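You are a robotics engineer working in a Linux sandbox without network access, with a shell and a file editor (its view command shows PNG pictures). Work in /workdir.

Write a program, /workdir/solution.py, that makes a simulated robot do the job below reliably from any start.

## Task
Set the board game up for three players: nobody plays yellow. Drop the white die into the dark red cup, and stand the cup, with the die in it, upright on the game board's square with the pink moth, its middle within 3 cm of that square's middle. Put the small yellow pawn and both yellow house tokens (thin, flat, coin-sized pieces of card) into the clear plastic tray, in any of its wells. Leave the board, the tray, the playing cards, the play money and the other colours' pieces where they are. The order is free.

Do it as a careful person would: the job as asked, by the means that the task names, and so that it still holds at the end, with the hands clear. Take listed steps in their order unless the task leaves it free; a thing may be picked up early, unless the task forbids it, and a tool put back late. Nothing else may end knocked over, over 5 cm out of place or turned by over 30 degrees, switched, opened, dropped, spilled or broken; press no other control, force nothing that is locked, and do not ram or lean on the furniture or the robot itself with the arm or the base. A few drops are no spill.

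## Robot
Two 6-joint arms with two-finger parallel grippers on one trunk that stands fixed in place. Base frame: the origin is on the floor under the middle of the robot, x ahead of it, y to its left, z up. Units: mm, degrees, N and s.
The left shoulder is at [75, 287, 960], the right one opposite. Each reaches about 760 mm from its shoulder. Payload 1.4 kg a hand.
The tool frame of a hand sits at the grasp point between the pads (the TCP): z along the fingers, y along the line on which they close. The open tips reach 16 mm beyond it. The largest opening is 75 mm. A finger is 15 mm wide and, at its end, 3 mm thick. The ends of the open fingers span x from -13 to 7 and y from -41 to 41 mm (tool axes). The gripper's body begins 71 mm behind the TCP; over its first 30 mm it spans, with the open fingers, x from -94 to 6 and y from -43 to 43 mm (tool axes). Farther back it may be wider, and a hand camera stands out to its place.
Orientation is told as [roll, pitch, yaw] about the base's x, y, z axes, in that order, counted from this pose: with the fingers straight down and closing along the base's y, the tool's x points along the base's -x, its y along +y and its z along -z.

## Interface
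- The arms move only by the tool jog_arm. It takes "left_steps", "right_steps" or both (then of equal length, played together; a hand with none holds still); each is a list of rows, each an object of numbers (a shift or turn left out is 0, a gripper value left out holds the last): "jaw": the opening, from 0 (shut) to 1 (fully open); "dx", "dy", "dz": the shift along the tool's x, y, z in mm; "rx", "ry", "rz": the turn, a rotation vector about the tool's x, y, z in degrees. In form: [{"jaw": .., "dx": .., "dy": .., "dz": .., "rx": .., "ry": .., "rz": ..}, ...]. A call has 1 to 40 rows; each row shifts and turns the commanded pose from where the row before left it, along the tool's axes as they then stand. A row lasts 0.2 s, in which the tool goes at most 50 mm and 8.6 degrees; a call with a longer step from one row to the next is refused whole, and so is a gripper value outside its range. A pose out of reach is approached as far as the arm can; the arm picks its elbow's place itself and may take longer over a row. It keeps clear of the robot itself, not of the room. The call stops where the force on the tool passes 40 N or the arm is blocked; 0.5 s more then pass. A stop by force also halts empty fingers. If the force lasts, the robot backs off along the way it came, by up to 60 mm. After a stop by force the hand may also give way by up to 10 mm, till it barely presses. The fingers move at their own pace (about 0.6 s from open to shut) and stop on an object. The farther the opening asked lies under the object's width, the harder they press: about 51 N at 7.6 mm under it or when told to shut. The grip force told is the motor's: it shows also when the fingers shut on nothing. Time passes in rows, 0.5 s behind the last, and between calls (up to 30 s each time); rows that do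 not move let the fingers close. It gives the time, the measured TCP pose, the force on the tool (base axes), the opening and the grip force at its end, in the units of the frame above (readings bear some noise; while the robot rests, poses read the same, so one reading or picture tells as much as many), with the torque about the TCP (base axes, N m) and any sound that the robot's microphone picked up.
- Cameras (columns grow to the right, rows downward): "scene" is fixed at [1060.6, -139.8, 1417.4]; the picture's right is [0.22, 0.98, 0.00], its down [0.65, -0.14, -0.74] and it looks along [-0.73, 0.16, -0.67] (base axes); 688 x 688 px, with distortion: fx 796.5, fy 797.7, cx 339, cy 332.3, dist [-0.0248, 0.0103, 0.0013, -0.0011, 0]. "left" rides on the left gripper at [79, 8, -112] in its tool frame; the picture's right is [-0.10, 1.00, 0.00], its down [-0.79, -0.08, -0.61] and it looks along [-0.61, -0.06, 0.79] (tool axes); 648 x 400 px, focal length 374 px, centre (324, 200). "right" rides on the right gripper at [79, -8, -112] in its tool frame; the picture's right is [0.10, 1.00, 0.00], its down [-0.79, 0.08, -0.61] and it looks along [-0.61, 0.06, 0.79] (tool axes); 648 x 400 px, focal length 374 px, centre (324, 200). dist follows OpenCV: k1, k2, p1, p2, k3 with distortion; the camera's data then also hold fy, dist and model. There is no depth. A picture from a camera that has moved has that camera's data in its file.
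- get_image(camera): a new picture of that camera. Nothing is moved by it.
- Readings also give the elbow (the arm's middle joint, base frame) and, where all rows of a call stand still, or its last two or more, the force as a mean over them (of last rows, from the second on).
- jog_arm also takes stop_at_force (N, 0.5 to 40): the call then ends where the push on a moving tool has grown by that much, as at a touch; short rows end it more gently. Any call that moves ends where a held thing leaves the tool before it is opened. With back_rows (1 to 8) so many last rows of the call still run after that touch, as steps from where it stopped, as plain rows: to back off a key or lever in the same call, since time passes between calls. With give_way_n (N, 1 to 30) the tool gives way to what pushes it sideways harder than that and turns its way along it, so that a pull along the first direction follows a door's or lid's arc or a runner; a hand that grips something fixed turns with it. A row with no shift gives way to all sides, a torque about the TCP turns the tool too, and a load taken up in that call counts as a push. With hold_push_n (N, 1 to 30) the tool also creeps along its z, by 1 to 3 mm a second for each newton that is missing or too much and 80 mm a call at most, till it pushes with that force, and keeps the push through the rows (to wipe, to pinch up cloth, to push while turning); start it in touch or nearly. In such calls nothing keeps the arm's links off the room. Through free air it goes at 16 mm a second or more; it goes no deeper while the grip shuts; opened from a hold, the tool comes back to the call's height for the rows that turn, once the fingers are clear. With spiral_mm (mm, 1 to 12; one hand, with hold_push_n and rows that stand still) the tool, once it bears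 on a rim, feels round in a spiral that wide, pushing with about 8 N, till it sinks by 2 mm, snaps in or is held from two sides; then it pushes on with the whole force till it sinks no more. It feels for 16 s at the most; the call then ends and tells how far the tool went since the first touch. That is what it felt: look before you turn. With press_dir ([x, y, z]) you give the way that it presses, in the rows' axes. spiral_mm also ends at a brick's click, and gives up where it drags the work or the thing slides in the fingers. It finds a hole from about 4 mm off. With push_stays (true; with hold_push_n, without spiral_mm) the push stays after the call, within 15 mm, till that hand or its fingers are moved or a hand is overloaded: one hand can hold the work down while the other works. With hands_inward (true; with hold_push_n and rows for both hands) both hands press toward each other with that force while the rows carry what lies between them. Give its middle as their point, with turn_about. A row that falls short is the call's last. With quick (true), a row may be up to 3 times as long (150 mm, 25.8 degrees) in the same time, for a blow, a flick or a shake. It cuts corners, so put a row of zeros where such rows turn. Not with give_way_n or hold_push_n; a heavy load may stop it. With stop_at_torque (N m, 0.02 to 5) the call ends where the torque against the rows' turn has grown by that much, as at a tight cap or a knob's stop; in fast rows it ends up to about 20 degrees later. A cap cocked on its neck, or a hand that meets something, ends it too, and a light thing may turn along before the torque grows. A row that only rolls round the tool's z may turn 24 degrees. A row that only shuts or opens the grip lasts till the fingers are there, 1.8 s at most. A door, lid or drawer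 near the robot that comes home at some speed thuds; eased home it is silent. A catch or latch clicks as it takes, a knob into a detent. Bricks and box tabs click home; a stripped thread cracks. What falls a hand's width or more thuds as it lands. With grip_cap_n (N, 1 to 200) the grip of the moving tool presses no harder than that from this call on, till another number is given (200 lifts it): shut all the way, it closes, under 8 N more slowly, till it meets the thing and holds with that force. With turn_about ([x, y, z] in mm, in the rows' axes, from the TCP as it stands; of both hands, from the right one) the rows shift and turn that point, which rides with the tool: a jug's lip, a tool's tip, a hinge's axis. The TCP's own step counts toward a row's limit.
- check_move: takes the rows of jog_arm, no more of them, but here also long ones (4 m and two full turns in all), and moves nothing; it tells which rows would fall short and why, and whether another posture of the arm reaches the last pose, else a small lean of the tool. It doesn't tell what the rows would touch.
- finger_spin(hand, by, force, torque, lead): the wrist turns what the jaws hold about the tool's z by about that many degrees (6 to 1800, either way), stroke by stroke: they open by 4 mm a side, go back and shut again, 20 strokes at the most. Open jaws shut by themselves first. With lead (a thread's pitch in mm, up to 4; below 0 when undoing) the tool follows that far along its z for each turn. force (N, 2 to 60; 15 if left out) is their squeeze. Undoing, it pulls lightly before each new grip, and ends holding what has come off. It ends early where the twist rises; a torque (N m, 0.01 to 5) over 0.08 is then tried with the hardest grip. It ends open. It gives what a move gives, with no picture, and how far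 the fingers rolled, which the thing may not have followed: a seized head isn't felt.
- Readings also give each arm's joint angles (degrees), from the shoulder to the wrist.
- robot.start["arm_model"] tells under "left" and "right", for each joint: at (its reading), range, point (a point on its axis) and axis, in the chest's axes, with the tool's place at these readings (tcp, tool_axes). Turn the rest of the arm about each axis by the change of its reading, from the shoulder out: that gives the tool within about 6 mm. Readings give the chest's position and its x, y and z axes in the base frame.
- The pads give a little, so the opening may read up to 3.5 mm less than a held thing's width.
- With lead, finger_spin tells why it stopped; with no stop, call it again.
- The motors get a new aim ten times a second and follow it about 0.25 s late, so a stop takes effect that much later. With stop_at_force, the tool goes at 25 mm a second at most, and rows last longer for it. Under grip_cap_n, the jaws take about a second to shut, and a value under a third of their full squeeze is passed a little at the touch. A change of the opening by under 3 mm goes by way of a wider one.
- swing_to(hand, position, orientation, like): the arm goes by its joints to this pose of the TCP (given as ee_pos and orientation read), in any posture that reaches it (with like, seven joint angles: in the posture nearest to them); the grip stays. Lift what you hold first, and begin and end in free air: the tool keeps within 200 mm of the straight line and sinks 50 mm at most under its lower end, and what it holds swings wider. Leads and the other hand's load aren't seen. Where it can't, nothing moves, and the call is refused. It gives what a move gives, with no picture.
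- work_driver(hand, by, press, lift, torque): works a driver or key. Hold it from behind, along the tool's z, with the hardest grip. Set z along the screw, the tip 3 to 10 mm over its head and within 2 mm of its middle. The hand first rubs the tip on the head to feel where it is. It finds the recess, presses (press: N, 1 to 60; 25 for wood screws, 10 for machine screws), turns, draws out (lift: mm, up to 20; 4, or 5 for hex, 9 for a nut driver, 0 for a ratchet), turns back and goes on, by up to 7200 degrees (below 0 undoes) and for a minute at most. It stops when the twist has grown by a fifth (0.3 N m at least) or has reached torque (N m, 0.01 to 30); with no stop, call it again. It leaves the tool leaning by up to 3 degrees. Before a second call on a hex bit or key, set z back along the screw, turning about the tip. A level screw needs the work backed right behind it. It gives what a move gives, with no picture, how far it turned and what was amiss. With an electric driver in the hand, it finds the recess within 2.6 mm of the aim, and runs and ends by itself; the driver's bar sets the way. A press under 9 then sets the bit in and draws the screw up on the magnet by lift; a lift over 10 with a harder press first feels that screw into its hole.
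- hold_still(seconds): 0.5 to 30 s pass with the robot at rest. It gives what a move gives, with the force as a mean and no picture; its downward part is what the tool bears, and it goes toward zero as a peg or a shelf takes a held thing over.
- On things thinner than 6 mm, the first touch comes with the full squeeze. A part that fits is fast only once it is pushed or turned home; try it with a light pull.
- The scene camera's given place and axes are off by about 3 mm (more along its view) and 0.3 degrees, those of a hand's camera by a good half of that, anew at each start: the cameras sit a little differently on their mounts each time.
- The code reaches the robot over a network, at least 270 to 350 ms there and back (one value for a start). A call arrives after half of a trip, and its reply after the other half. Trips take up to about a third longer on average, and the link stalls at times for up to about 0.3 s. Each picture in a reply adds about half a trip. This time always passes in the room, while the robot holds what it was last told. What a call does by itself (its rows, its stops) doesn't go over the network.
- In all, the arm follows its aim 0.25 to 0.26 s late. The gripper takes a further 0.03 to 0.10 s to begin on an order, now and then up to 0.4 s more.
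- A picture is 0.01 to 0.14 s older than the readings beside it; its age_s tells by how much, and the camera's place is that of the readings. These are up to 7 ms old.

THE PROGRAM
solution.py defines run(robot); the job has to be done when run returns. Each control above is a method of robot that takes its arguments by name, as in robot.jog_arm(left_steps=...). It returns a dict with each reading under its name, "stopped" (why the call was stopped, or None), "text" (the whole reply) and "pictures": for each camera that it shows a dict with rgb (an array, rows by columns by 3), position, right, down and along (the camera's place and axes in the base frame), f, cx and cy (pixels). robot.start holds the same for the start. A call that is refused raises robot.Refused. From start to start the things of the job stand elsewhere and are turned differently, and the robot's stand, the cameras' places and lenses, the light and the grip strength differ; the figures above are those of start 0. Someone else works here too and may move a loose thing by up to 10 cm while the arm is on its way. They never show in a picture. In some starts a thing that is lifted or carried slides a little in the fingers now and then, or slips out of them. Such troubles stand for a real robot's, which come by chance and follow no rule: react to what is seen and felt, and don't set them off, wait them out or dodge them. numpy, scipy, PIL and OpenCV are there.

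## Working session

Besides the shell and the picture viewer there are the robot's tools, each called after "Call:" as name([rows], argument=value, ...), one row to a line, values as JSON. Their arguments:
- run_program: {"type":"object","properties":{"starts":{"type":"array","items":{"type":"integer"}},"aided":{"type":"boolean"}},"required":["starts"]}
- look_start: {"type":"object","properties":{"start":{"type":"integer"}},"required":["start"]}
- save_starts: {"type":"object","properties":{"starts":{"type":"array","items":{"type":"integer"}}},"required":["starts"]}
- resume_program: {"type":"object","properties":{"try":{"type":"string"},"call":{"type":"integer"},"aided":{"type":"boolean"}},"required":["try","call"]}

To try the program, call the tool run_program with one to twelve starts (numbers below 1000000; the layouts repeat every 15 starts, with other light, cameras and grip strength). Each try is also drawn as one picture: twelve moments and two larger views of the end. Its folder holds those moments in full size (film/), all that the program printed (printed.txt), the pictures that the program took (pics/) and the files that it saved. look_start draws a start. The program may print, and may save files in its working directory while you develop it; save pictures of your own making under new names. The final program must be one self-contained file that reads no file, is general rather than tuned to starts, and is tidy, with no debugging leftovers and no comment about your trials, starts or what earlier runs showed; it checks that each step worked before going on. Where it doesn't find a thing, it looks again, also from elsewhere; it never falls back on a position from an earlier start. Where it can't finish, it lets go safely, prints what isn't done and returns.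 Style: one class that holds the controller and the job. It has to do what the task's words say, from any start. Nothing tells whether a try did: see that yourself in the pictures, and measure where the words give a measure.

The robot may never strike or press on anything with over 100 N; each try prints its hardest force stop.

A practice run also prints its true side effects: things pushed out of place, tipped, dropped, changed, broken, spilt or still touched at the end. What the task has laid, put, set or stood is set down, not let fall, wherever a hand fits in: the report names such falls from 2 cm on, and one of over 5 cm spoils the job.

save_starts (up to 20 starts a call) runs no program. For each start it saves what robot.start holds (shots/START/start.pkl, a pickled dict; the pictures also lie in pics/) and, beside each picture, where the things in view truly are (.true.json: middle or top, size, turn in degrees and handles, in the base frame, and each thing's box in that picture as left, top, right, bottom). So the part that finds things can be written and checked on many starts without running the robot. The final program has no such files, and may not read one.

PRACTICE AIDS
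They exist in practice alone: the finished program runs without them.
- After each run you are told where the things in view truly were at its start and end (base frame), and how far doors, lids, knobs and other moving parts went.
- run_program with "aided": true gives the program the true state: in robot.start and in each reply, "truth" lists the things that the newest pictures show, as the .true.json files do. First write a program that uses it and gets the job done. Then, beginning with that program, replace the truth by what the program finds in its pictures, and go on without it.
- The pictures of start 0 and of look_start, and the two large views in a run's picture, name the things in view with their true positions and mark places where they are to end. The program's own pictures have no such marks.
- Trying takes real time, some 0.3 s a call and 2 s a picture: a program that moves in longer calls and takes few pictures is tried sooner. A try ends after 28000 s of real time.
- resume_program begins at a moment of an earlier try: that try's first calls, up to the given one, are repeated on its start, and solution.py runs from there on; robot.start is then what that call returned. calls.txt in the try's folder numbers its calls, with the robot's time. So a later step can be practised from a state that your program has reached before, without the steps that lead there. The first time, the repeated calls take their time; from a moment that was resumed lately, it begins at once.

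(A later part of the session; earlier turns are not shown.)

```bash
cd /workdir && cat src/40_ctrl.py | sed -n 1,520p
```

```text
class BoardGameSetter:
    """The controller and the job.

    The hands and the scene camera truly lie somewhat off their readings.  One Kalman
    filter holds these errors together with the places of the things and of the table's
    borders; every picture updates it, and all poses are planned as true poses.
    """

    def __init__(self, robot):
        self.robot = robot
        self.reading = robot.start
        self.command = {hand: self.read_pose(hand) for hand in HANDS}
        self.state, self.covariance = np.zeros(0), np.zeros((0, 0))
        self.error_slots = {"scene": self.add_unknowns([0.3] * 3 + [3.5] * 3)}
        for hand in HANDS:
            self.error_slots[hand] = self.add_unknowns(
                [1.4] * 6 + [0.6] * 3 + [3, 3, 2] + [1.5] * 6 + [0.8] * 3 + HAND_PLAY)
        self.borders = {kind: self.add_unknowns([500, 0.2]) for kind in BORDER_NOISE}
        self.things = []
        self.mirages = []           # what only the scene camera saw and a close look did not
        self.board = None           # the board's print as the scene camera saw it when the moth was found
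        self.looks = 0
        self.vain_searches = Counter()
        self.busy = None            # the hand that is out of its parking place
        self.load = None
        self.approach = None        # the hand and pose that were last aimed at a thing
        self.spoilt = []            # the approaches that ended in a setback
        self.die_released = False
        self.die_in_cup = False

    # ------------------------------------------------------------ estimation

    def add_unknowns(self, spreads, values=0.0):
        slots = np.arange(len(spreads)) + len(self.state)
        self.state = np.pad(self.state, (0, len(spreads)))
        self.covariance = np.pad(self.covariance, (0, len(spreads)))
        self.state[slots] = values
        self.covariance[slots, slots] = np.square(spreads)
        return slots

    def surprise(self, rows, miss, noise):
        """How many standard deviations a measurement lies off its prediction."""
        spread = rows @ self.covariance @ rows.T + noise ** 2 * np.eye(len(miss))
        return np.sqrt(miss @ np.linalg.solve(spread, miss))

    def absorb(self, rows, miss, noise):
        spread = rows @ self.covariance @ rows.T + noise ** 2 * np.eye(len(miss))
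        gain = self.covariance @ rows.T @ np.linalg.inv(spread)
        self.state = self.state + gain @ miss
        self.covariance = self.covariance - gain @ spread @ gain.T

    def read_pose(self, hand):
        return np.r_[self.reading[hand + "_ee_pos"], self.reading[hand + "_orientation"]].astype(float)

    def error_basis(self, camera):
        """Maps the filter's state to the present turn and shift error of a camera or hand."""
        basis = np.zeros((6, len(self.state)))
        if camera == "scene":
            basis[:, self.error_slots[camera]] = np.eye(6)
        else:
            x, y, pitch = (self.read_pose(camera)[[0, 1, 4]] - [430, 0, 0]) / [200, 200, 20]
            axes = joint_axes(self.robot.start["arm_model"][camera], self.reading[camera + "_joint angles"])
            tilt, shift = np.hsplit(np.eye(6), 2)
            basis[:, self.error_slots[camera]] = np.hstack(
                [tilt @ axes.T, np.eye(6), x * shift, y * shift, pitch * tilt, np.eye(6)])
        return basis

    def error(self, camera):
        return self.error_basis(camera) @ self.state

    def true_pose(self, hand):
        return disturbed(self.read_pose(hand), self.error(hand))

    def corrected(self, shot):
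        return moved(shot.view, shot.pivot, self.error(shot.camera))

    def sighting(self, shot, ray, z):
        """Where a ray (camera axes) meets the plane z, and how that depends on the state."""
        view = self.corrected(shot)
        ray = view.axes @ ray
        point = view.place + ray * (z - view.place[2]) / ray[2]
        motion = np.hstack([np.radians(np.cross(np.eye(3), point - shot.pivot).T), np.eye(3)])
        onto_plane = np.column_stack([np.eye(2), -ray[:2] / ray[2]])
        return point[:2], onto_plane @ motion @ self.error_basis(shot.camera)

    # ------------------------------------------------------------ what lies where

    def add_thing(self, kind, xy):
        thing = SimpleNamespace(kind=kind, slots=self.add_unknowns([200, 200], xy), yaw=0.0,
                                score=0.0, seen_by=set(), last_look=0)
        self.things.append(thing)
        return thing

    def forget(self, thing):
        """Forgets a thing; a tray that has moved has taken its contents along."""
        self.things = [other for other in self.things if other is not thing and not (
            other.kind in FOR_THE_TRAY and thing.kind == "tray" and self.inside(thing, self.place_of(other)))]

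    def dismiss(self, thing):
        """Forgets a thing; if it is small and no hand has seen it, the scene camera is not believed again."""
        self.forget(thing)
        if thing.seen_by == {"scene"} and thing.kind not in LARGE_KINDS:
            self.mirages.append(thing)

    def unsettle(self, thing, spread):
        self.covariance[thing.slots, thing.slots] += spread ** 2

    def place_of(self, thing):
        return self.state[thing.slots]

    def border_x(self, kind, y):
        offset, slope = self.state[self.borders[kind]]
        return offset + slope * y

    def every(self, *kinds):
        return [thing for thing in self.things if thing.kind in kinds]

    def inside(self, tray, xy, margin=0):
        return (np.abs((xy - self.place_of(tray)) @ plane_turn(tray.yaw)) - margin < TRAY_HALF).all()

    def in_tray(self, xy, margin=0):
        return any(self.inside(tray, xy, margin) for tray in self.every("tray"))

    def is_stowed(self, thing):
        """Whether a piece lies in the tray, and not merely under its overhanging rim."""
        return thing.kind in FOR_THE_TRAY and self.in_tray(self.place_of(thing), -5)

    def all_stowed(self, kind):
        things = self.every(kind)
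        return len(things) >= FOR_THE_TRAY.get(kind, np.inf) and all(map(self.is_stowed, things))

    def loose(self, kind):
        """The known things of a kind, but for those that are already in the tray."""
        things = [thing for thing in self.every(kind) if not self.is_stowed(thing)]
        if kind == "token" and not self.all_stowed(kind):
            return self.every(PERCHED) or things or self.every(UPENDED)
        return things

    def known(self, kind, near=None):
        """The likeliest loose thing of a kind, or the one nearest to a place."""
        if not self.loose(kind):
            raise Setback(f"no {kind} is in sight")
        if near is None:
            return max(self.loose(kind), key=lambda thing: (len(thing.seen_by), thing.score))
        return min(self.loose(kind), key=lambda thing: distance(self.place_of(thing), near))

    def clearance(self, points, ignore=None):
        """The least gap between a set of points (or each of many sets) and the known things."""
        least = np.full(points.shape[:-2], np.inf)
        for thing in self.things:
            if thing is ignore:
                continue
            kind = KINDS[thing.kind]
            local = (points[..., :2] - self.place_of(thing)) @ plane_turn(thing.yaw)
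            gap = np.linalg.norm(np.maximum(np.abs(local) - kind.half, 0), axis=-1) - kind.radius
            for middle, half in WELLS if thing.kind == "tray" else []:
                gap = np.maximum(gap, (half - np.abs(local - middle)).min(-1))
            least = np.minimum(least, np.maximum(gap, points[..., 2] - TABLE_Z - kind.top).min(-1))
        return least

    # ------------------------------------------------------------ looking

    def shoot(self, camera):
        view = make_view(self.robot.get_image(camera=camera)["pictures"][camera])
        self.looks += 1
        if camera == "scene":
            return SimpleNamespace(camera=camera, view=view, pivot=view.place)
        pose = self.read_pose(camera)
        for solid in hand_solids(self.opening(camera)):
            hide(view, in_base(pose, solid))
        play = self.error_slots[camera][-6:]
        self.state[play] = 0
        self.covariance[play] = self.covariance[:, play] = 0
        self.covariance[play, play] = np.square(HAND_PLAY)
        return SimpleNamespace(camera=camera, view=view, pivot=pose[:3])

    def note_borders(self, shot):
        for kind, slots in self.borders.items():
            view = self.corrected(shot)
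            points = find_border(view, kind)
            for ray in [] if points is None else (at_height(points, TABLE_Z) - view.place) @ view.axes:
                (x, y), rows = self.sighting(shot, ray, TABLE_Z)
                rows = -rows[:1]
                rows[0, slots] = 1, y
                miss = np.array([x - self.border_x(kind, y)])
                if self.surprise(rows, miss, BORDER_NOISE[kind]) < 4:
                    self.absorb(rows, miss, BORDER_NOISE[kind])

    def is_mimicked(self, kind, xy):
        """Whether a find lies where the board's print, or a known yellow piece, would look like it."""
        if kind == "token":
            return any(distance(self.place_of(token), xy) < 35 for token in self.every(PERCHED))
        if kind == UPENDED and any(distance(self.place_of(piece), xy) < 25 for piece in self.every(*FOR_THE_TRAY)):
            return True
        return kind in ("die", UPENDED) and any(on_board(self.place_of(moth), xy, 8) for moth in self.every("moth"))

    def plausible(self, camera, kind, xy):
        """Whether a find lies on the table and is neither a known mirage nor something else."""
        mirages = [mirage for mirage in self.mirages if camera == "scene" and mirage.kind == kind]
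        if kind == PERCHED:
            return self.in_tray(xy, 10)
        if (kind == UPENDED or (kind, camera) == ("die", "scene")) and self.in_tray(xy, 10):
            return False
        return xy[0] > self.border_x("edge", xy[1]) - 10 and not self.is_mimicked(kind, xy) and all(
            distance(self.place_of(mirage), xy) > (25 if kind == UPENDED else 12) for mirage in mirages)

    def finds(self, shot, kind, area):
        view = self.corrected(shot)
        followed = (kind, shot.camera) == ("moth", "scene") and self.board and follow_moth(view, self.board)
        found = followed or KINDS[kind].find(view, area)
        if kind == "tray" and self.busy and self.every(kind):
            tray = self.known(kind)
            found = [rather_unmoved(view, find, self.place_of(tray), tray.yaw) for find in found]
        return view, [find for find in found if self.plausible(shot.camera, kind, find.xy)]

    def note_things(self, shot, kind, area):
        """Enters what a picture shows of one kind of thing, and forgets what is gone."""
        view, finds = self.finds(shot, kind, area)
        seen, unseen = [], self.every(kind)
        for thing in unseen:
            self.unsettle(thing, 0.3)
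        for found in finds:
            z = TABLE_Z + KINDS[kind].seen_at
            ray = (at_height(found.xy, z) - view.place) @ view.axes
            z += TRAY_FLOOR * (kind in FOR_THE_TRAY and self.in_tray(found.xy))
            noise = KINDS[kind].noise * np.clip(np.linalg.norm(ray) / 500, 0.5, 1.2)

            def compare(known):
                xy, rows = self.sighting(shot, ray, z)
                rows = -rows
                rows[[0, 1], known.slots] = 1
                return rows, xy - self.place_of(known), noise

            thing = min(unseen, key=lambda known: self.surprise(*compare(known)), default=None)
            if thing is None or self.surprise(*compare(thing)) > 3.5:
                if found.score < KINDS[kind].sure:
                    continue
                thing = self.add_thing(kind, found.xy)
            seen.append(thing)
            unseen = [other for other in unseen if other is not thing]
            self.absorb(*compare(thing))
            if shot.camera != "scene" or thing.seen_by <= {"scene"} or kind == "tray":
                thing.yaw, thing.score = found.yaw, found.score
            thing.seen_by.add(shot.camera)
            thing.last_look = self.looks
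        for thing in unseen:
            xy = self.place_of(thing)
            replaced = any(kind in LARGE_KINDS or distance(self.place_of(other), xy) < 19 for other in seen)
            if replaced or self.is_mimicked(kind, xy):
                self.forget(thing)
            elif self.should_show(shot, thing):
                (self.forget if shot.camera == "scene" else self.dismiss)(thing)

    def should_show(self, shot, thing):
        """Whether a picture would show a thing to be picked if that were still in its place."""
        if thing.kind in ("moth", "tray") or self.is_stowed(thing):
            return False
        xy, kind = self.place_of(thing), KINDS[thing.kind]
        if shot.camera == "scene":
            fair = not self.busy and "scene" in thing.seen_by
        else:
            fair = not self.load and distance(xy, shot.pivot) < (50 if thing.kind == "cup" else 90)
        patch = top_view(self.corrected(shot), around(xy, max(kind.radius, 16)), TABLE_Z + kind.top, 2.0)
        return fair and patch.seen.all()

    def look(self, camera, kinds=None):
        """Takes a picture and enters what it shows; the tray is left to the scene camera, heights to the hands."""
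        shot = self.shoot(camera)
        self.note_borders(shot)
        shot.view.stripe_x = self.border_x("stripe", 0)
        area = WORK_AREA if camera == "scene" else around(shot.pivot, 220)
        for kind in kinds or [kind for kind in KINDS if kind != (PERCHED if camera == "scene" else "tray")]:
            self.note_things(shot, kind, area)
            for thing in self.every(kind):
                if kind == "cup":
                    hide(self.corrected(shot), cup_outline(self.place_of(thing)))
                elif kind == "moth" and camera == "scene":
                    self.board = self.board or board_marks(self.corrected(shot), self.place_of(thing))
                    hide(self.corrected(shot), at_height(self.place_of(thing) + BOARD_CORNERS, TABLE_Z))

    def search(self, kind):
        """Unless a thing of a kind is known, the hands look for it along the table, a little elsewhere each time.

        If they find none, what was taken for a mirage is believed again.
        """
        shift = 40 * self.vain_searches[kind]
        for (x, pitch), y in product(((0, 0), (70, -18)), np.array([10, 190, -170, 370, -330, 500]) - shift):
            if self.loose(kind) or self.all_stowed(kind) or self.vain_searches[kind] >= 4:
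                return
            backs = np.arange(0, 200, 10)
            poses = [(self.border_x("edge", y) + x - back, y, SEARCH_Z, 0, pitch, 0) for back in backs]
            hand, pose = self.best(HANDS, poses, backs / 4, FULL_OPENING)
            with suppress(Setback):
                self.travel(hand, pose, FULL_OPENING)
            self.look(hand, ["tray"] if kind == "tray" else None)
        self.vain_searches[kind] += 1
        self.mirages = [mirage for mirage in self.mirages if mirage.kind != kind]

    def require(self, kind):
        """Searches for a thing without which a step cannot go on."""
        self.search(kind)
        return self.known(kind)

    # ------------------------------------------------------------ moving

    def opening(self, hand):
        return self.reading[hand + "_width"]

    def jog(self, hand, commands, opening=None, stride=30.0, rest=1, **options):
        """Takes the commanded pose through some poses, in straight lines."""
        path = [self.command[hand]]
        for pose in commands:
            change = pose - path[-1]
            count = max(np.linalg.norm(change[:3]) / stride, np.abs(change[3:]).sum() / 7, 1)
            path += list(np.linspace(path[-1], pose, int(np.ceil(count)) + 1)[1:])
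        path += [path[-1]] * rest
        rows = []
        for start, end in zip(path, path[1:]):
            back = tool_axes(start).T
            twist = Rotation.from_matrix(back @ tool_axes(end)).as_rotvec(degrees=True)
            step = np.r_[back @ (end - start)[:3], twist]
            rows.append(dict(zip(("dx", "dy", "dz", "rx", "ry", "rz"), step.tolist())))
        if opening is not None:
            rows[0]["jaw"] = float(np.clip(opening / FULL_OPENING, 0, 1))
        for first in range(0, len(rows), 40):
            self.reading = self.robot.jog_arm(**{hand + "_steps": rows[first:first + 40]}, **options)
            trouble = self.reading["stopped"] or next((key for key in self.reading if "out of reach" in key), None)
            if trouble:
                self.command[hand] = self.read_pose(hand)
                raise Setback(f"a move ended early: {trouble}")
        self.command[hand] = path[-1]

    def go(self, hand, *poses, **options):
        """A free move through true poses; it ends some millimetres off."""
        self.jog(hand, [disturbed(pose, -self.error(hand)) for pose in poses], **options)

    def steer(self, hand, pose, stride):
        """A short move to a true pose that also makes up for the arm's present lag."""
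        self.jog(hand, [self.command[hand] + pose - self.true_pose(hand)], stride=stride)

    def grip(self, hand, opening, **options):
        self.jog(hand, [self.command[hand]], opening, rest=5, **options)

    def rise(self, hand, z):
        pose = self.true_pose(hand)
        if pose[2] < z - SAG:
            self.go(hand, at_least(pose, z + SAG), stride=15, rest=0)

    def travel(self, hand, pose, opening=None):
        """Takes a hand to a pose above all things: straight if that way is in reach, else from its parking place."""
        if self.busy != hand or strain(hand, np.linspace(self.true_pose(hand), pose, 8)[2:-2]).max() > 1:
            self.withdraw()
        self.busy = hand
        self.rise(hand, TRAVEL_Z)
        self.go(hand, at_least(pose, TRAVEL_Z), opening=opening, rest=int(pose[2] >= TRAVEL_Z))
        if pose[2] < TRAVEL_Z:
            self.go(hand, pose, stride=15)

    def lag(self, hand):
        """How far a hand stands above its command; the soft arm presses with a third of a N per mm."""
        return self.read_pose(hand)[2] - self.command[hand][2]

    def lower(self, hand, pose, over):
        """The last stretch down, slowly; tells whether the hand got there."""
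        self.steer(hand, raised(pose, over), stride=6)
        for _ in range(4):
            self.steer(hand, pose, stride=5)
            if self.true_pose(hand)[2] < pose[2] + 3 or self.lag(hand) > 14:
                break
        return self.true_pose(hand)[2] < pose[2] + 7

    def touch_down(self, hand, lowest=-np.inf):
        """Sinks in small steps until the hand no longer follows, or is about as low as it should go."""
        for _ in range(5):
            if self.true_pose(hand)[2] < lowest + 2.5:
                return
            height = self.read_pose(hand)[2]
            self.jog(hand, [raised(self.command[hand], -5)], stride=5)
            if height - self.read_pose(hand)[2] < 2.2 and self.lag(hand) > 10:
                return

    def seat_tips(self, hand):
        """Presses a hand on the table, rolls it until both fingertips bear, and eases off so that they can slide."""
        lag = self.lag(hand)
        self.jog(hand, [pressing(hand, raised(self.command[hand], lag), lag + SEATING_DEPTH)], stride=8)
        sides = set()
        for _ in range(4):
            torque = tool_axes(self.read_pose(hand))[:, 0] @ self.reading[hand + "_wrist_torque"]
            if abs(torque) < SEATING_TORQUE or len(sides) > 1:
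                break
            sides.add(np.sign(torque))
            self.jog(hand, [self.command[hand] - [0, 0, 0, np.sign(torque) / len(sides), 0, 0]], rest=2)
        self.jog(hand, [pressing(hand, self.command[hand], -SEATING_DEPTH - 2)], stride=8)

    def park(self, hand):
        pose = PARK[hand]
        with suppress(self.robot.Refused):
            self.reading = self.robot.swing_to(hand=hand, position=pose[:3].tolist(), orientation=pose[3:].tolist())
            self.command[hand] = self.read_pose(hand) if self.reading["stopped"] else pose

    def withdraw(self):
        """Takes the busy hand up and back to its parking place."""
        if self.busy:
            with suppress(Setback):
                self.rise(self.busy, TRAVEL_Z)
                self.jog(self.busy, [PARK[self.busy]], stride=45, rest=0)
            self.park(self.busy)
            self.busy = None

    # ------------------------------------------------------------ planning

    def ranked(self, hands, poses, costs, opening, ignore=None):
        """Yields hand and pose for the poses that are in reach and clear of things, the best first."""
        poses, costs = np.array(poses), np.array(costs, float)
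        options = []
        for hand in hands:
            effort = strain(hand, poses)
            reached = np.flatnonzero(effort < 1)
            if not len(reached):
                continue
            gap = self.clearance(in_base(poses[reached], hand_points(opening)), ignore)
            yaw, change_of_hands = (self.command[hand][5], 0) if hand == self.busy else (0, 4)
            cost = costs[reached] + 2 * np.maximum(12 - gap, 0) + 80 * np.maximum(effort[reached] - 0.88, 0) \
                + 0.04 * np.abs(poses[reached, 5] - yaw) + change_of_hands
            for pose in (pose for tried, pose in self.spoilt if tried == hand):
                cost += 20 * np.maximum(1 - np.linalg.norm((poses[reached] - pose) / LIKE_POSES, axis=1), 0)
            options += [(cost[i], hand, poses[reached[i]]) for i in np.flatnonzero(gap > 1)]
        for _, hand, pose in sorted(options, key=lambda option: option[0]):
            yield hand, pose

    def best(self, *choices):
        for option in self.ranked(*choices):
            return option
        raise Setback("no clear pose is in reach")

    def plan_approach(self, thing, plan_release):
        """Hand, pose and grip for taking a thing or else sliding it; if there are none, it has to be found anew."""
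        cramped = thing.kind in ("token", PERCHED) and self.in_tray(self.place_of(thing), CRAMPED)
        for plan in () if cramped else (plan_release, self.plan_aside):
            with suppress(Setback):
                return (*self.plan_grasp(thing, plan), GRIPS[thing.kind])
        with suppress(Setback):
            # The die is slid only once the cup is out of the way, which mostly makes room for gripping it.
            if thing.kind in SLIDES and (thing.kind != "die" or self.cup_is_on_moth()):
                return (*self.plan_touch(thing), SLIDES[thing.kind])
        self.dismiss(thing)
        raise Setback(f"no hand can take the {thing.kind} to its place")

    def plan_grasp(self, thing, plan_release):
        """The best grasp from which the same hand can go on to let the thing go."""
        grip = GRIPS[thing.kind]
        poses, costs = [], []
        for angle, along, cost in grip.holds:
            xy, yaw = self.place_of(thing) + along * heading(thing.yaw), wrapped(thing.yaw + angle)
            for pitch in grip.pitches:
                if thing.kind == "cup":
                    pose = pose_with(HELD_RIM, at_height(xy, TABLE_Z + CUP_HEIGHT), (0, pitch, yaw))
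                else:
                    pose = touching_pose((-2, 0, TIP - 5), xy, (0, pitch, yaw))
                tips = in_base(pose, [(0, side * grip.opening / 2, TIP) for side in (-1, 1)])
                overhang = max(self.border_x("edge", xy[1]) + 8 - tips[:, 0].min(), 0)
                poses.append(pose)
                costs.append(cost + 0.6 * abs(pitch - grip.pitch) + overhang * (3 if thing.kind == "token" else 0.3))
        dead_ends = set()
        for hand, pose in self.ranked(HANDS, poses, costs, grip.opening, thing):
            if (hand, pose[4]) not in dead_ends:
                with suppress(Setback):
                    plan_release(hand, pose)
                    return hand, pose
                dead_ends.add((hand, pose[4]))
        raise Setback(f"the {thing.kind} cannot be gripped")

    def way_out(self, thing):
        """The direction in which a thing finds the most room: in a well if it is perched, else well in reach.

        The pawn goes lengthwise only, since sideways it would roll out from under the fingers.
        """
        angles = thing.yaw + np.r_[-15:16:5, 165:196:5] if thing.kind == "pawn" else np.arange(0, 360, 10)
        ways = heading(angles).T
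        ends = at_height(self.place_of(thing) + SLIDES[thing.kind].length * ways, TABLE_Z)
        room = self.clearance(ends[:, None], thing)
        usable = (room > 5) & [self.in_tray(end[:2]) == (thing.kind == PERCHED) for end in ends]
        if thing.kind != PERCHED:
            effort = np.min([strain(hand, np.pad(ends, ((0, 0), (0, 3)))) for hand in HANDS], 0)
            room = np.min([room, ends[:, 0] - self.border_x("edge", ends[:, 1]), CRAMPED + REACH * (1 - effort)], 0)
        return ways[np.lexsort((room, usable))[-1]]

    def plan_touch(self, thing):
        """The fingertips on top of a thing: on its middle if they fit there, else toward its free side."""
        kind, slide, place = KINDS[thing.kind], SLIDES[thing.kind], self.place_of(thing)
        sides = heading(np.arange(0, 360, 10)).T
        free_side = sides[self.clearance(at_height(place + 20 * sides, TABLE_Z)[:, None], thing).argmax()]
        poses, costs = [], []
        for roll, pitch, yaw in product((0, -12, 12), (0, -10, -20, -30), range(-120, 121, 10)):
            middle = raised(touching_pose((0, 0, TIP), place, (roll, pitch, yaw)), slide.height + 0.5)
            for off in np.arange(0, min(kind.half) + kind.radius, 3):
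                poses.append(middle + np.pad(off * free_side, (0, 4)))
                costs.append(off ** 2 / 4 - pitch / 2 + 2 * abs(roll))
        poses, costs = np.array(poses), np.array(costs)
        ends = poses + np.pad(slide.length * self.way_out(thing), (0, 4))
        clear = self.clearance(in_base(ends, hand_points(slide.opening)), thing) > 1
        return self.best(HANDS, poses[clear], costs[clear], slide.opening, thing)

    def plan_aside(self, hand, grasp):
        """A free spot near the middle of the table's edge, from where the other hand can take a thing on."""
        spots = np.array([(self.border_x("edge", y) + x, y) for x in (35, 60) for y in range(-80, 81, 20)])
        room = self.clearance(at_height(spots, TABLE_Z)[:, None])
        costs = np.maximum(70 - room, 0) - distance(spots, SHOULDERS[hand]) / 3
        poses = np.column_stack([spots, np.tile(grasp[2:], (len(spots), 1))])
        return self.best([hand], poses[room > 40], costs[room > 40], FULL_OPENING)[1]

    def plan_in_cup(self, hand, _grasp):
        """The fingers' wedge stands upright in the cup's mouth."""
        mouth = at_height(self.place_of(self.known("cup")), TABLE_Z + CUP_HEIGHT)
        leans = [(0, pitch, yaw) for pitch in (-18, -24, -30) for yaw in range(-120, 121, 15)]
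        poses = [pose_with((-8, 0, -6), mouth, lean) for lean in leans]
        return self.best([hand], poses, [-lean[1] for lean in leans], DIE_SIDE, self.known("cup"))[1]
```

```bash
cd /workdir && cat src/40_ctrl.py | sed -n 520,800p
```

```text
    def plan_on_moth(self, hand, grasp):
        """The cup keeps the pitch that it was taken with, and so stays upright."""
        foot = at_height(self.place_of(self.known("moth")), TABLE_Z + 1)
        cup_foot = HELD_RIM + tool_axes(grasp).T @ (0, 0, -CUP_HEIGHT)
        poses = [pose_with(cup_foot, foot, (0, grasp[4], yaw)) for yaw in range(-120, 121, 15)]
        cup = next(iter(self.every("cup")), None)
        return self.best([hand], poses, np.zeros(len(poses)), FULL_OPENING, cup)[1]

    def plan_in_tray(self, hand, _grasp):
        """A free spot on a well's floor, rather over the grey table, where yellow things show."""
        tray = self.known("tray")
        spots = np.array([np.add(middle, (x, y)) for middle, half in WELLS
                          for x in np.arange(20 - half[0], half[0] - 19, 10.5)
                          for y in np.arange(20 - half[1], half[1] - 19, 12.5)])
        spots = self.place_of(tray) + spots @ plane_turn(tray.yaw).T
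        room = self.clearance(at_height(spots, TABLE_Z)[:, None])
        on_stripe = spots[:, 0] > self.border_x("stripe", spots[:, 1]) - 20
        spot_costs = 1.5 * np.maximum(30 - room, 0) + 15 * on_stripe
        poses, costs = [], []
        for pitch, cost in ((0, 0), (-10, 3), (-20, 6), (-30, 9), (-42, 40)):
            for yaw in range(-90, 91, 30):
                # Just clear of the floor, since the light tray slides at a touch.
                low = raised(touching_pose((0, 0, TIP), (0, 0), (0, pitch, yaw)), TRAY_FLOOR + 4 - pitch / 8)
                poses += list(low + np.pad(spots, ((0, 0), (0, 4))))
                costs += list(spot_costs + cost)
        return self.best([hand], poses, costs, 30)[1]

    # ------------------------------------------------------------ picking and placing

    def close_in(self, kind, plan_release):
        """Brings a hand to just above a thing of a kind, looking again at each stage of the way."""
        thing = self.known(kind)
        for _ in range(4):
            hand, pose, grip = self.plan_approach(thing, plan_release)
            for close in (False, True):
                self.approach = hand, pose
                self.travel(hand, raised(pose, grip.over + 16) if close else lookout(pose), grip.opening)
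                self.look(hand)
                thing, aimed = self.known(kind, self.place_of(thing)), pose
                new_hand, pose, new_grip = self.plan_approach(thing, plan_release)
                if new_hand != hand or new_grip is not grip or distance(pose, aimed) > 40:
                    break
            else:
                near = np.linalg.norm((pose - aimed)[:3]) < 12 and np.abs(pose - aimed)[3:].max() < 16
                if near and thing.last_look == self.looks:
                    return hand, pose, thing, grip
        raise Setback(f"the {thing.kind} does not show from close by")

    def slide(self, hand, pose, thing):
        """Draws a thing along under the fingertips, and looks where it has got to."""
        stroke = (SLIDES[thing.kind].length + SLIDING_LAG) * self.way_out(thing)
        if not self.lower(hand, pose, SLIDES[thing.kind].over):
            raise Setback(f"the fingers did not get down onto the {thing.kind}")
        self.touch_down(hand)
        self.jog(hand, [self.command[hand] + np.pad(stroke, (0, 4))], stride=4)
        self.forget(thing)
        self.rise(hand, TABLE_Z + 80)
        self.look(hand)

    def holding(self):
        least, most = GRIPS[self.load.kind].widths
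        return least < self.opening(self.load.hand) < most

    def pick(self, hand, pose, thing, grip):
        kind = thing.kind
        self.unsettle(thing, 10)
        if not self.lower(hand, pose - np.pad(grip.entry * heading(pose[5]), (0, 4)), grip.over):
            raise Setback(f"the fingers did not get down beside the {kind}")
        if grip.entry:
            self.steer(hand, pose, stride=5)
        else:
            self.touch_down(hand)
        self.load = SimpleNamespace(kind=kind, hand=hand, grasp=pose, taken_at=self.true_pose(hand))
        self.forget(thing)
        if kind == "token":
            self.seat_tips(hand)
        self.grip(hand, grip.shut, grip_cap_n=grip.force)
        self.check_load()
        self.go(hand, self.load.taken_at, raised(self.load.taken_at, 15 + SAG), stride=8)
        self.check_load()

    def fetch(self, kind, plan_release):
        """Takes a thing into a hand that can bring it to its place; False if it had to be shifted first."""
        hand, pose, thing, grip = self.close_in(kind, plan_release)
        if grip is SLIDES.get(thing.kind):
            self.slide(hand, pose, thing)
            return False
        self.pick(hand, pose, thing, grip)
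        with suppress(Setback):
            plan_release(hand, pose)
            return True
        aside = self.plan_aside(hand, pose)
        self.carry(aside, 18)
        self.set_down(aside)
        self.look(hand)
        return False

    def carry(self, pose, least_lift):
        """Takes the load to above a pose, as low as the things on the way allow."""
        hand, start = self.load.hand, self.true_pose(self.load.hand)
        points = hand_points(self.opening(hand) + 10)
        if self.load.kind == "cup":
            grasp = self.load.grasp
            outline = cup_outline(in_base(grasp, HELD_RIM)[0, :2])
            points = np.vstack([points, (outline - grasp[:3]) @ tool_axes(grasp)])
        for z in np.arange(pose[2] + least_lift, TRAVEL_Z + 40, 3):
            way = at_least(np.linspace(start, pose, 20), z)
            if self.clearance(in_base(way, points)).min() > 12:
                break
        self.rise(hand, z)
        self.go(hand, way[-1], stride=20)

    def check_load(self):
        if not self.holding():
            raise Setback(f"the {self.load.kind} is not in the fingers")

    def release(self):
        """Opens just enough to let go, and draws the fingers straight up."""
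        load, self.load = self.load, None
        self.grip(load.hand, FULL_OPENING if load.kind == "cup" else self.opening(load.hand) + 10)
        self.go(load.hand, raised(self.true_pose(load.hand), GRIPS[load.kind].over + 30), stride=8)

    def set_down(self, pose):
        """Lowers the load onto the table or the board until it bears, and lets go."""
        self.lower(self.load.hand, raised(pose, self.load.taken_at[2] - self.load.grasp[2]), 8)
        self.touch_down(self.load.hand)
        self.check_load()
        self.release()

    def let_go_safely(self):
        """Puts what a hand may still hold back where it was taken, and looks around from there."""
        if not self.load:
            return
        self.die_in_cup = self.die_in_cup and self.load.kind != "cup"
        with suppress(Setback, self.robot.Refused):
            self.reading = self.robot.hold_still(seconds=1.0)
            if self.holding():
                pose = raised(self.load.taken_at, 2)
                self.carry(pose, 15)
                self.lower(self.load.hand, pose, 10)
        with suppress(Setback, self.robot.Refused):
            self.release()
            self.look(self.busy)

    def bring(self, plan_release, kind, least_lift, cameras):
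        """Carries the load over its target, and on if that turns out to have moved."""
        for _ in range(4):
            aimed = plan_release(self.load.hand, self.load.grasp)
            place = self.place_of(self.known(kind))
            self.carry(aimed, least_lift)
            self.check_load()
            for camera in cameras:
                self.look(camera, [kind])
                if self.known(kind).last_look == self.looks:
                    break
            shift = self.place_of(self.known(kind)) - place
            if np.linalg.norm(shift) < 8:
                return aimed + np.r_[shift, 0, 0, 0, 0]
        raise Setback(f"the {kind} does not stay in one place")

    # ------------------------------------------------------------ the job

    def drop_die(self):
        self.search("moth")
        self.require("cup")
        if self.die_released and self.peek_into_cup():
            return
        self.search("die")
        if self.loose("die"):
            if not self.fetch("die", self.plan_in_cup):
                return
            self.die_released = False
            hand = self.load.hand
            pose = self.bring(self.plan_in_cup, "cup", 42, [hand, "scene"])
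            if self.known("cup").last_look != self.looks or not self.lower(hand, pose, 30):
                raise Setback("the fingers did not find the cup's mouth")
            self.check_load()
            self.release()
            self.die_released = True
            self.unsettle(self.known("cup"), 5)
        if not self.peek_into_cup():
            raise Setback("the die does not show in the cup")

    def peek_into_cup(self):
        """Looks down into the cup, from up to three sides; notes and tells whether the die shows."""
        xy = self.place_of(self.known("cup"))
        sight = 250 * turn([0, -20, 0])[:, 2]
        # A rolled hand reaches farther; its camera stays over the cup and sees it toward the picture's side.
        leans = list(product((0, -15, 15, -30, 30), (8, 4, 0), range(-120, 121, 15)))
        poses = [pose_with(CAMERA + turn([lean[0], 0, 0]) @ sight, at_height(xy, TABLE_Z), lean) for lean in leans]
        costs = [abs(roll) / 4 - pitch for roll, pitch, _ in leans]
        yaws = []
        for hand, pose in self.ranked(HANDS, poses, costs, FULL_OPENING):
            if not self.die_in_cup and len(yaws) < 3 and all(abs(pose[5] - yaw) >= 45 for yaw in yaws):
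                yaws.append(pose[5])
                with suppress(Setback):
                    self.travel(hand, pose, FULL_OPENING)
                self.die_in_cup = shows_die_in_cup(self.corrected(self.shoot(hand)), xy)
        return self.die_in_cup

    def stand_cup(self):
        self.require("moth")
        self.require("cup")
        if not self.cup_is_on_moth() and self.fetch("cup", self.plan_on_moth):
            self.set_down(self.bring(self.plan_on_moth, "moth", 18, ["scene"]))

    def stow(self, kind):
        self.require("tray")
        self.search(kind)
        if self.all_stowed(kind) or not self.fetch(kind, self.plan_in_tray):
            return
        hand = self.load.hand
        pose = self.bring(self.plan_in_tray, "tray", 24, ["scene"])
        if not self.lower(hand, raised(pose, 8), 8):
            raise Setback("the fingers did not get down into the tray")
        self.touch_down(hand, pose[2])
        self.check_load()
        self.release()
        self.look(hand)

    def cup_is_on_moth(self):
        return any(distance(self.place_of(cup), self.place_of(moth)) < 18
                   for cup in self.every("cup") for moth in self.every("moth"))

    def open_steps(self):
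        """What is not yet done, and the step that does it."""
        steps = [("the die is not in the cup", self.die_in_cup, self.drop_die),
                 ("the cup is not on the moth square", self.cup_is_on_moth(), self.stand_cup),
                 ("a yellow token is not in the tray", self.all_stowed("token"), partial(self.stow, "token")),
                 ("the yellow pawn is not in the tray", self.all_stowed("pawn"), partial(self.stow, "pawn"))]
        return {lack: step for lack, done, step in steps if not done}

    def set_up(self):
        """Works through the open steps; one that fails three times makes way for the others."""
        for hand in HANDS:
            self.park(hand)
        tries = Counter()
        while True:
            self.withdraw()
            self.look("scene")
            steps = self.open_steps()
            lack = min(steps, key=lambda lack: tries[lack] // 3, default=None)
            if lack is None or tries[lack] >= 12:
                break
            tries[lack] += 1
            self.approach = None
            try:
                steps[lack]()
            except (Setback, self.robot.Refused) as trouble:
                print(f"Setback: {trouble}.")
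                self.spoilt += [self.approach] if self.approach else []
                self.let_go_safely()
        print("Not done: " + "; ".join(steps) + "." if steps else "The game is set up for three players.")


def run(robot):
    BoardGameSetter(robot).set_up()
```

```bash
cd /workdir && cat src/10_head.py src/30_kinds.py; cat build.sh; cat mkb.sh; cat exp16.py
```

```text
"""Sets the board game up for three players.

The die goes into the dark red cup, the cup onto the board's pink moth square, and the yellow
pawn and both yellow house tokens into the clear tray.  Units: mm, degrees, N.  A pose is
[x, y, z, roll, pitch, yaw] of a hand's TCP; a negative pitch leans the fingers outward.
"""
from collections import Counter
from contextlib import suppress
from functools import partial
from itertools import product
from types import SimpleNamespace

import cv2
import numpy as np
from scipy import ndimage
from scipy.optimize import minimize
from scipy.spatial.transform import Rotation

# The robot.
HANDS = ("left", "right")
JOINTS = [0, 1, 3, 4, 5, 6]             # the readings' third joint does not exist
TOOL_DOWN = np.diag([-1.0, 1.0, -1.0])  # tool axes at zero roll, pitch and yaw
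SHOULDERS = {"left": np.array([75.0, 287.0, 960.0]), "right": np.array([75.0, -287.0, 960.0])}
PARK = {"left": np.array([195.0, 320, 1000, 0, 0, 45]), "right": np.array([195.0, -320, 1000, 0, 0, -45])}
WRIST = (-44.0, 0.0, -240.0)            # the forearm's end in tool axes
CAMERA = (79.0, 0.0, -112.0)
REACH, WRIST_TURN = 505.0, 105.0        # from shoulder to wrist; yaw against the arm's direction
FULL_OPENING = 75.0
TIP = 16.0                              # the fingertips' reach beyond the TCP
# Sections through a finger: tool z, least and greatest tool x, thickness.
FINGER = np.array([[TIP, -6, 6, 3], [-25, -42, 9, 11], [-40, -62, 10, 19],
                   [-48, -96, 10, 23], [-72, -96, 12, 24]])
HAND_PLAY = [0.2] * 3 + [1.0] * 3       # the part of a hand's error that changes with every move
SAG = 5.0                               # how far a rising hand stays under its command

# The table and the things.
TABLE_Z = 740.0
TRAVEL_Z, LOOK_Z, SEARCH_Z = 865.0, 885.0, 925.0
WORK_AREA = (np.array([550.0, 70.0]), (290.0, 480.0))  # middle and half sizes
TOKEN_RADIUS = 10.5
DIE_SIDE = 13.0
PAWN_AXIS_HEIGHT = 5.5
CUP_HEIGHT, CUP_FLOOR, CUP_RIM_RADIUS, CUP_FOOT_RADIUS = 75.0, 3.0, 31.5, 26.0
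BOARD_CORNERS = [(x, y) for x in (-33, 400) for y in (-285, 120)]  # from the moth square's middle
TRAY_HEIGHT, TRAY_FLOOR, TRAY_HALF, TRAY_DIVIDER = 26.0, 3.5, (94, 132), -30
# The floors of the tray's wells in its own axes: middle and half sizes.
WELLS = [((0, 50), (82, 70)), ((46, -80), (36, 39)), ((-46, -80), (36, 39))]
DIE_FACES = [[(0, 0)], [(-1, -1), (1, 1)], [(-1, -1), (0, 0), (1, 1)],
             [(-1, -1), (-1, 1), (1, -1), (1, 1)],
             [(-1, -1), (-1, 1), (0, 0), (1, -1), (1, 1)],
             [(-1, -1), (-1, 0), (-1, 1), (1, -1), (1, 0), (1, 1)]]


class Setback(Exception):
    """A step did not work out; the job goes on from a fresh look."""


# ---------------------------------------------------------------- geometry

def turn(vector):
    """The matrix of a rotation vector given in degrees."""
    return Rotation.from_rotvec(vector, degrees=True).as_matrix()


def heading(angle):
    return np.array([np.cos(np.radians(angle)), np.sin(np.radians(angle))])


def plane_turn(angle):
    """Columns: the x and y axes of a thing turned by this angle."""
    return np.column_stack([heading(angle), heading(angle + 90)])


def wrapped(angle, period=360):
    return (angle + period / 2) % period - period / 2


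def at_height(xy, z):
    xy = np.asarray(xy, float)[..., :2]
    return np.concatenate([xy, np.full(xy.shape[:-1] + (1,), float(z))], -1)


def distance(a, b):
    return np.linalg.norm(np.asarray(a)[..., :2] - np.asarray(b)[..., :2], axis=-1)


def tool_axes(pose):
    return Rotation.from_euler("xyz", pose[..., 3:], degrees=True).as_matrix() @ TOOL_DOWN


def in_base(pose, points):
    """Points given in tool axes, at one pose or at each of many."""
    return np.atleast_2d(points) @ np.swapaxes(tool_axes(pose), -1, -2) + pose[..., None, :3]


def pose_with(tool_point, place, orientation):
    """The pose at which a point of the tool lies at a place."""
    pose = np.r_[place, orientation].astype(float)
    return np.r_[pose[:3] - tool_axes(pose) @ tool_point, orientation]


def touching_pose(tool_point, xy, orientation):
    """The pose with a point of the tool over xy and the fingertips on the table."""
    pose = pose_with(tool_point, at_height(xy, 0), orientation)
    tips = in_base(pose, [(x, 0, TIP) for x in FINGER[0, 1:3]])
    return raised(pose, TABLE_Z - tips[:, 2].min())


def raised(pose, height):
    return pose + np.multiply.outer(height, [0, 0, 1, 0, 0, 0])


def at_least(pose, z):
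    return raised(pose, np.maximum(z - pose[..., 2], 0))


def lookout(pose):
    """A high pose from which the hand's camera sees the surroundings of a low one."""
    axes = tool_axes(pose)
    back = axes[:, 2] * (LOOK_Z - pose[2]) / axes[2, 2] + 15 * axes[:, 0]
    return pose + np.r_[back, 0, 0, 0]


def disturbed(pose, error):
    """A pose after a turn (error[:3]) about its TCP and a shift (error[3:])."""
    axes = turn(error[:3]) @ tool_axes(pose) @ TOOL_DOWN
    roll, pitch, yaw = Rotation.from_matrix(axes).as_euler("xyz", degrees=True)
    return np.r_[pose[:3] + error[3:], roll, pitch, pose[5] + wrapped(yaw - pose[5])]


def pressing(hand, pose, depth):
    """The command that makes a hand on the table push straight down.

    The soft arm yields mostly at its shoulder, so the command has to turn about that.
    """
    arm = pose[:3] - SHOULDERS[hand]
    swing = np.cross((0, 0, 1), arm) * depth / (arm[:2] @ arm[:2])
    return disturbed(pose, np.r_[np.degrees(swing), np.cross(swing, arm)])


def strain(hand, poses):
    """How hard poses are for an arm: over 1 where it cannot reach them from above."""
    arm = in_base(at_least(poses, TRAVEL_Z), WRIST)[..., 0, :] - SHOULDERS[hand]
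    twist = poses[..., 5] - np.degrees(np.arctan2(arm[..., 1], arm[..., 0]))
    return np.maximum(np.linalg.norm(arm, axis=-1) / REACH, np.abs(twist) / WRIST_TURN)


def joint_axes(model, angles):
    """The directions of an arm's joint axes at the given joint angles."""
    rotation, axes = np.eye(3), []
    for joint in JOINTS:
        axes.append(rotation @ model["axis"][joint])
        rotation = turn(axes[-1] * (angles[joint] - model["at"][joint])) @ rotation
    return np.array(axes)


def hand_solids(opening):
    """The gripper as convex solids, each given by its corners in tool axes."""
    def section(row, side):
        z, x0, x1, thickness = row
        return [(x, side * (opening / 2 + y), z) for x in (x0, x1) for y in (0, thickness)]

    solids = [np.array(section(a, side) + section(b, side))
              for side in (-1, 1) for a, b in zip(FINGER, FINGER[1:])]
    body = [(x, y, z) for x in (-96, 10) for y in (-45, 45) for z in (-62, -85)]
    return solids + [np.array(body, float)]


def hand_points(opening):
    """Points all over the outside of the fingers, across the gap between them, on the gripper's body and the camera."""
    points = [(x, y, -2) for x in (-20, 7) for y in np.linspace(-opening / 2, opening / 2, 5)]
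    for z in (16, 10, 4, -2, -8, -14, -20, -28, -36, -48, -60):
        x0, x1, thickness = (np.interp(-z, -FINGER[:, 0], column) for column in FINGER.T[1:])
        points += [(x, side * (opening / 2 + y), z) for side in (-1, 1) for y in (0, thickness)
                   for x in np.linspace(x0, x1, int((x1 - x0) / 20) + 2)]
    points += [(x, y, -62) for x in np.linspace(-96, 10, 5) for y in (-45, -15, 15, 45)]
    points += [(x, y, -92) for x in (50, 78, 105) for y in (-32, 0, 32)]
    return np.array(points)


# ---------------------------------------------------------------- the kinds of things

def kind_of_thing(find, sure, seen_at, noise, half, radius, top):
    """A kind's finder, the score that an unexpected find needs, the height at which it is seen,
    how well it is located from half a metre away, and its room: a rounded box up to its top."""
    return SimpleNamespace(find=find, sure=sure, seen_at=seen_at, noise=noise, half=half, radius=radius, top=top)


def grip_of_thing(opening, force, widths, over, holds, pitch=0, pitches=(0, -6, -12, -18, -24, -32), shut=0, entry=0):
    """The opening to come down with, the squeeze, the openings that mean that it is held, the
    height at which the tips clear it, the ways to hold it (the hand's turn against the thing,
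    the point along the thing's x, a cost), the best pitch, the possible ones, the opening
    to shut to, and how far short of the thing the fingers come down before they move in level."""
    return SimpleNamespace(opening=opening, force=force, widths=widths, over=over, holds=holds,
                           pitch=pitch, pitches=pitches, shut=shut, entry=entry)


def slide_of_thing(length, height, opening=0, over=17):
    """How far a thing is drawn along under the fingertips, the height at which they bear on it,
    their opening, and the height from which they begin to sink."""
    return SimpleNamespace(length=length, height=height, opening=opening, over=over)


PERCHED, UPENDED = "token on the tray's wall", "upended token"
KINDS = {
    "cup": kind_of_thing(find_cups, 0.6, CUP_HEIGHT / 2, 3.5, (0, 0), CUP_RIM_RADIUS, CUP_HEIGHT),
    "moth": kind_of_thing(find_moths, 0.35, 1.0, 3.0, (0, 0), 20.0, -np.inf),
    "tray": kind_of_thing(find_trays, 0.55, TRAY_HEIGHT, 3.0, TRAY_HALF, 0.0, TRAY_HEIGHT),
    PERCHED: kind_of_thing(find_perched_tokens, 0.6, TRAY_HEIGHT + 1, 1.5, (0, 0), TOKEN_RADIUS, TRAY_HEIGHT + 1),
    "token": kind_of_thing(find_tokens, 0.42, 1.0, 0.8, (0, 0), TOKEN_RADIUS, 1.0),
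    "pawn": kind_of_thing(find_pawns, 0.7, PAWN_AXIS_HEIGHT, 1.5, (8, 0), 6.5, 13.0),
    "die": kind_of_thing(find_dice, 0.78, DIE_SIDE, 1.2, (5, 5), 2.0, DIE_SIDE),
    UPENDED: kind_of_thing(find_upended_tokens, 0.0, TOKEN_RADIUS, 4.0, (0, 0), TOKEN_RADIUS, 2 * TOKEN_RADIUS),
}
LARGE_KINDS = ("cup", "moth", "tray")
FOR_THE_TRAY = {"token": 2, "pawn": 1}
BORDER_NOISE = {"stripe": 0.7, "edge": 1.2}

ALL_ROUND = [(angle, 0, 0) for angle in range(0, 360, 15)]
ALONG_THE_EDGE = [(angle, 0, 8 * heading(angle)[1] ** 2) for angle, _, _ in ALL_ROUND]
GRIPS = {
    # By its rim, with the pads' ends flat on the table. They stop just under its width, so as not to flip it.
    "token": grip_of_thing(38, 18, (18.3, 23), 13, ALONG_THE_EDGE, pitches=[0], shut=17),
    # By its faces it is too thin to show in the opening; a look into the tray tells whether it came along.
    UPENDED: grip_of_thing(46, 12, (-5, 23), 26, ALONG_THE_EDGE),
    # End to end, or across the rim of its foot: squeezed on its cone, the pawn shoots out.
    "pawn": grip_of_thing(42, 10, (8, 29), 17, [(90, 0, 0), (270, 0, 0), (0, -11, 6), (180, -11, 6)]),
    "die": grip_of_thing(34, 15, (8, 20), 17, ALL_ROUND[::6], pitch=-8),
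    # From the side, since it is nearly as wide as the opening and tips under a finger that meets its rim.
    "cup": grip_of_thing(FULL_OPENING, 20, (50, 67), 36, ALL_ROUND, pitch=-18, entry=52),
}
# A thing is slid to where it can be gripped, or off the tray's wall into a well.
SLIDES = {
    "token": slide_of_thing(40, 1),
    PERCHED: slide_of_thing(22, TRAY_HEIGHT + 1),
    "pawn": slide_of_thing(40, 7, opening=6, over=35),
    "die": slide_of_thing(30, DIE_SIDE, over=25),
}
CRAMPED = 30.0                          # a token nearer to the tray than this leaves the open fingers no room
SLIDING_LAG = 16.0                      # how far a hand trails its command while it slides something
LIKE_POSES = (40, 40, 40, 15, 15, 45)   # poses that differ by less are apt to fail alike
SEATING_DEPTH = 20.0                    # commanded under the table to press with about 12 N
SEATING_TORQUE = 0.13                   # N m; more than this, and only one fingertip bears
HELD_RIM = (-9.0, 0.0, -14.0)           # the middle of the held cup's rim in tool axes
cd /workdir; cat src/*.py > lib.py
if [ "$1" = final ]; then cp lib.py solution.py; else cat lib.py src_dev.py > solution.py; fi
cd /workdir; cat src/*.py > lib.py; (cat lib.py src_dev.py exp16.py; echo "KIND='$1'; N=$2; SEED=${3:-0}") > solution.py

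def run(robot):
    import contextlib
    s=Dbg(robot); out=open('dev.txt','w'); res=[]
    rng=np.random.default_rng(int(abs(robot.start['left_ee_pos'][0])*10)+SEED)
    def truth(kind):
        T=robot.get_image(camera='scene')['truth']; T=T['things'] if isinstance(T,dict) else T
        tr=[t for t in T if t['name']=='clear game tray'][0]; t=[t for t in T if t['name']==_NAMES[kind]]
        if not t: return 'hidden'
        t=t[0]; loc=(np.array(t['centre'])-tr['centre'])[:2]@plane_turn(tr['yaw'])
        return f"{np.array(t['centre']).astype(int)} rim{(np.abs(loc)-TRAY_HALF).max():.0f} tray{np.array(tr['centre'][:2]).astype(int)}"
    def grab(kind):
        for i in range(7):
            s.withdraw(); s.look('scene'); res.append(truth(kind)); s.approach=None
            try:
                s.search(kind)
                if s.all_stowed(kind): res.append('STOWED?'); return False
                h,p,t,g=s.close_in(kind,s.plan_in_tray)
                if g is SLIDES.get(kind):
                    res.append(f'slide(y{t.yaw:.0f} {s.way_out(t)} {p[3:].astype(int)})'); s.slide(h,p,t)
                else:
                    s.pick(h,p,t,g); res.append('GRIP'+truth('tray')[:9]); return True
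            except Setback as e:
                res.append(str(e)[:40]); s.spoilt+=[s.approach] if s.approach else []; s.let_go_safely()
        return False
    def plant(kind):
        h=s.load.hand; tray=s.known('tray'); R=plane_turn(tray.yaw); g=s.load.grasp
        for _ in range(3000):
            ax=rng.integers(2); n=np.eye(2)[ax]*rng.choice([-1,1]); loc=n*TRAY_HALF+np.eye(2)[1-ax]*rng.uniform(-.9,.9)*TRAY_HALF
            q=s.place_of(tray)+R@loc; n=R@n
            pose=np.r_[q+30*n,g[2],0,g[4],rng.uniform(-110,110)]
            if q[0]<s.border_x('edge',0)+60 or q[0]>560 or strain(h,pose)>.98 or s.clearance(in_base(pose,hand_points(40)))<4 or on_board(s.place_of(s.known('moth')),q+60*n,10): continue
            d=rng.uniform(12,22)+4*(kind=="die")
            P=[raised(touching_pose((0,0,TIP),q+d*n,(0,pt,y)),2) for pt in(0,-10,-20,-30) for y in range(-120,121,10)]
            P=[p for p in P if strain(h,p+np.pad(45*n,(0,4)))<1 and s.clearance(in_base(p+np.pad(45*n,(0,4)),hand_points(0)))>10]
            if not P: continue
            try: _,e=s.best([h],P,[-p[4]/4 for p in P],0)
            except Setback: continue
            break
        else: raise Setback('no spot')
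        s.carry(pose,18); s.set_down(pose)
        b=e+np.pad((58-d)*n,(0,4)); s.travel(h,raised(b,35),0); s.lower(h,b,17); s.steer(h,e,4); s.steer(h,raised(e+np.pad(8*n,(0,4)),30),6)
    s.cup_is_on_moth=lambda:True; GRIPS[KIND].pitch=-24
    try:
        with contextlib.redirect_stdout(out):
            for h in HANDS: s.park(h)
            for k in range(N+1):
                ok=grab(KIND); res.append('\n')
                if not ok or k==N: break
                try: plant(KIND)
                except Setback as e: res.append('plant:'+str(e)[:30]); s.let_go_safely()
    finally:
        out.close(); print(' | '.join(res))
```

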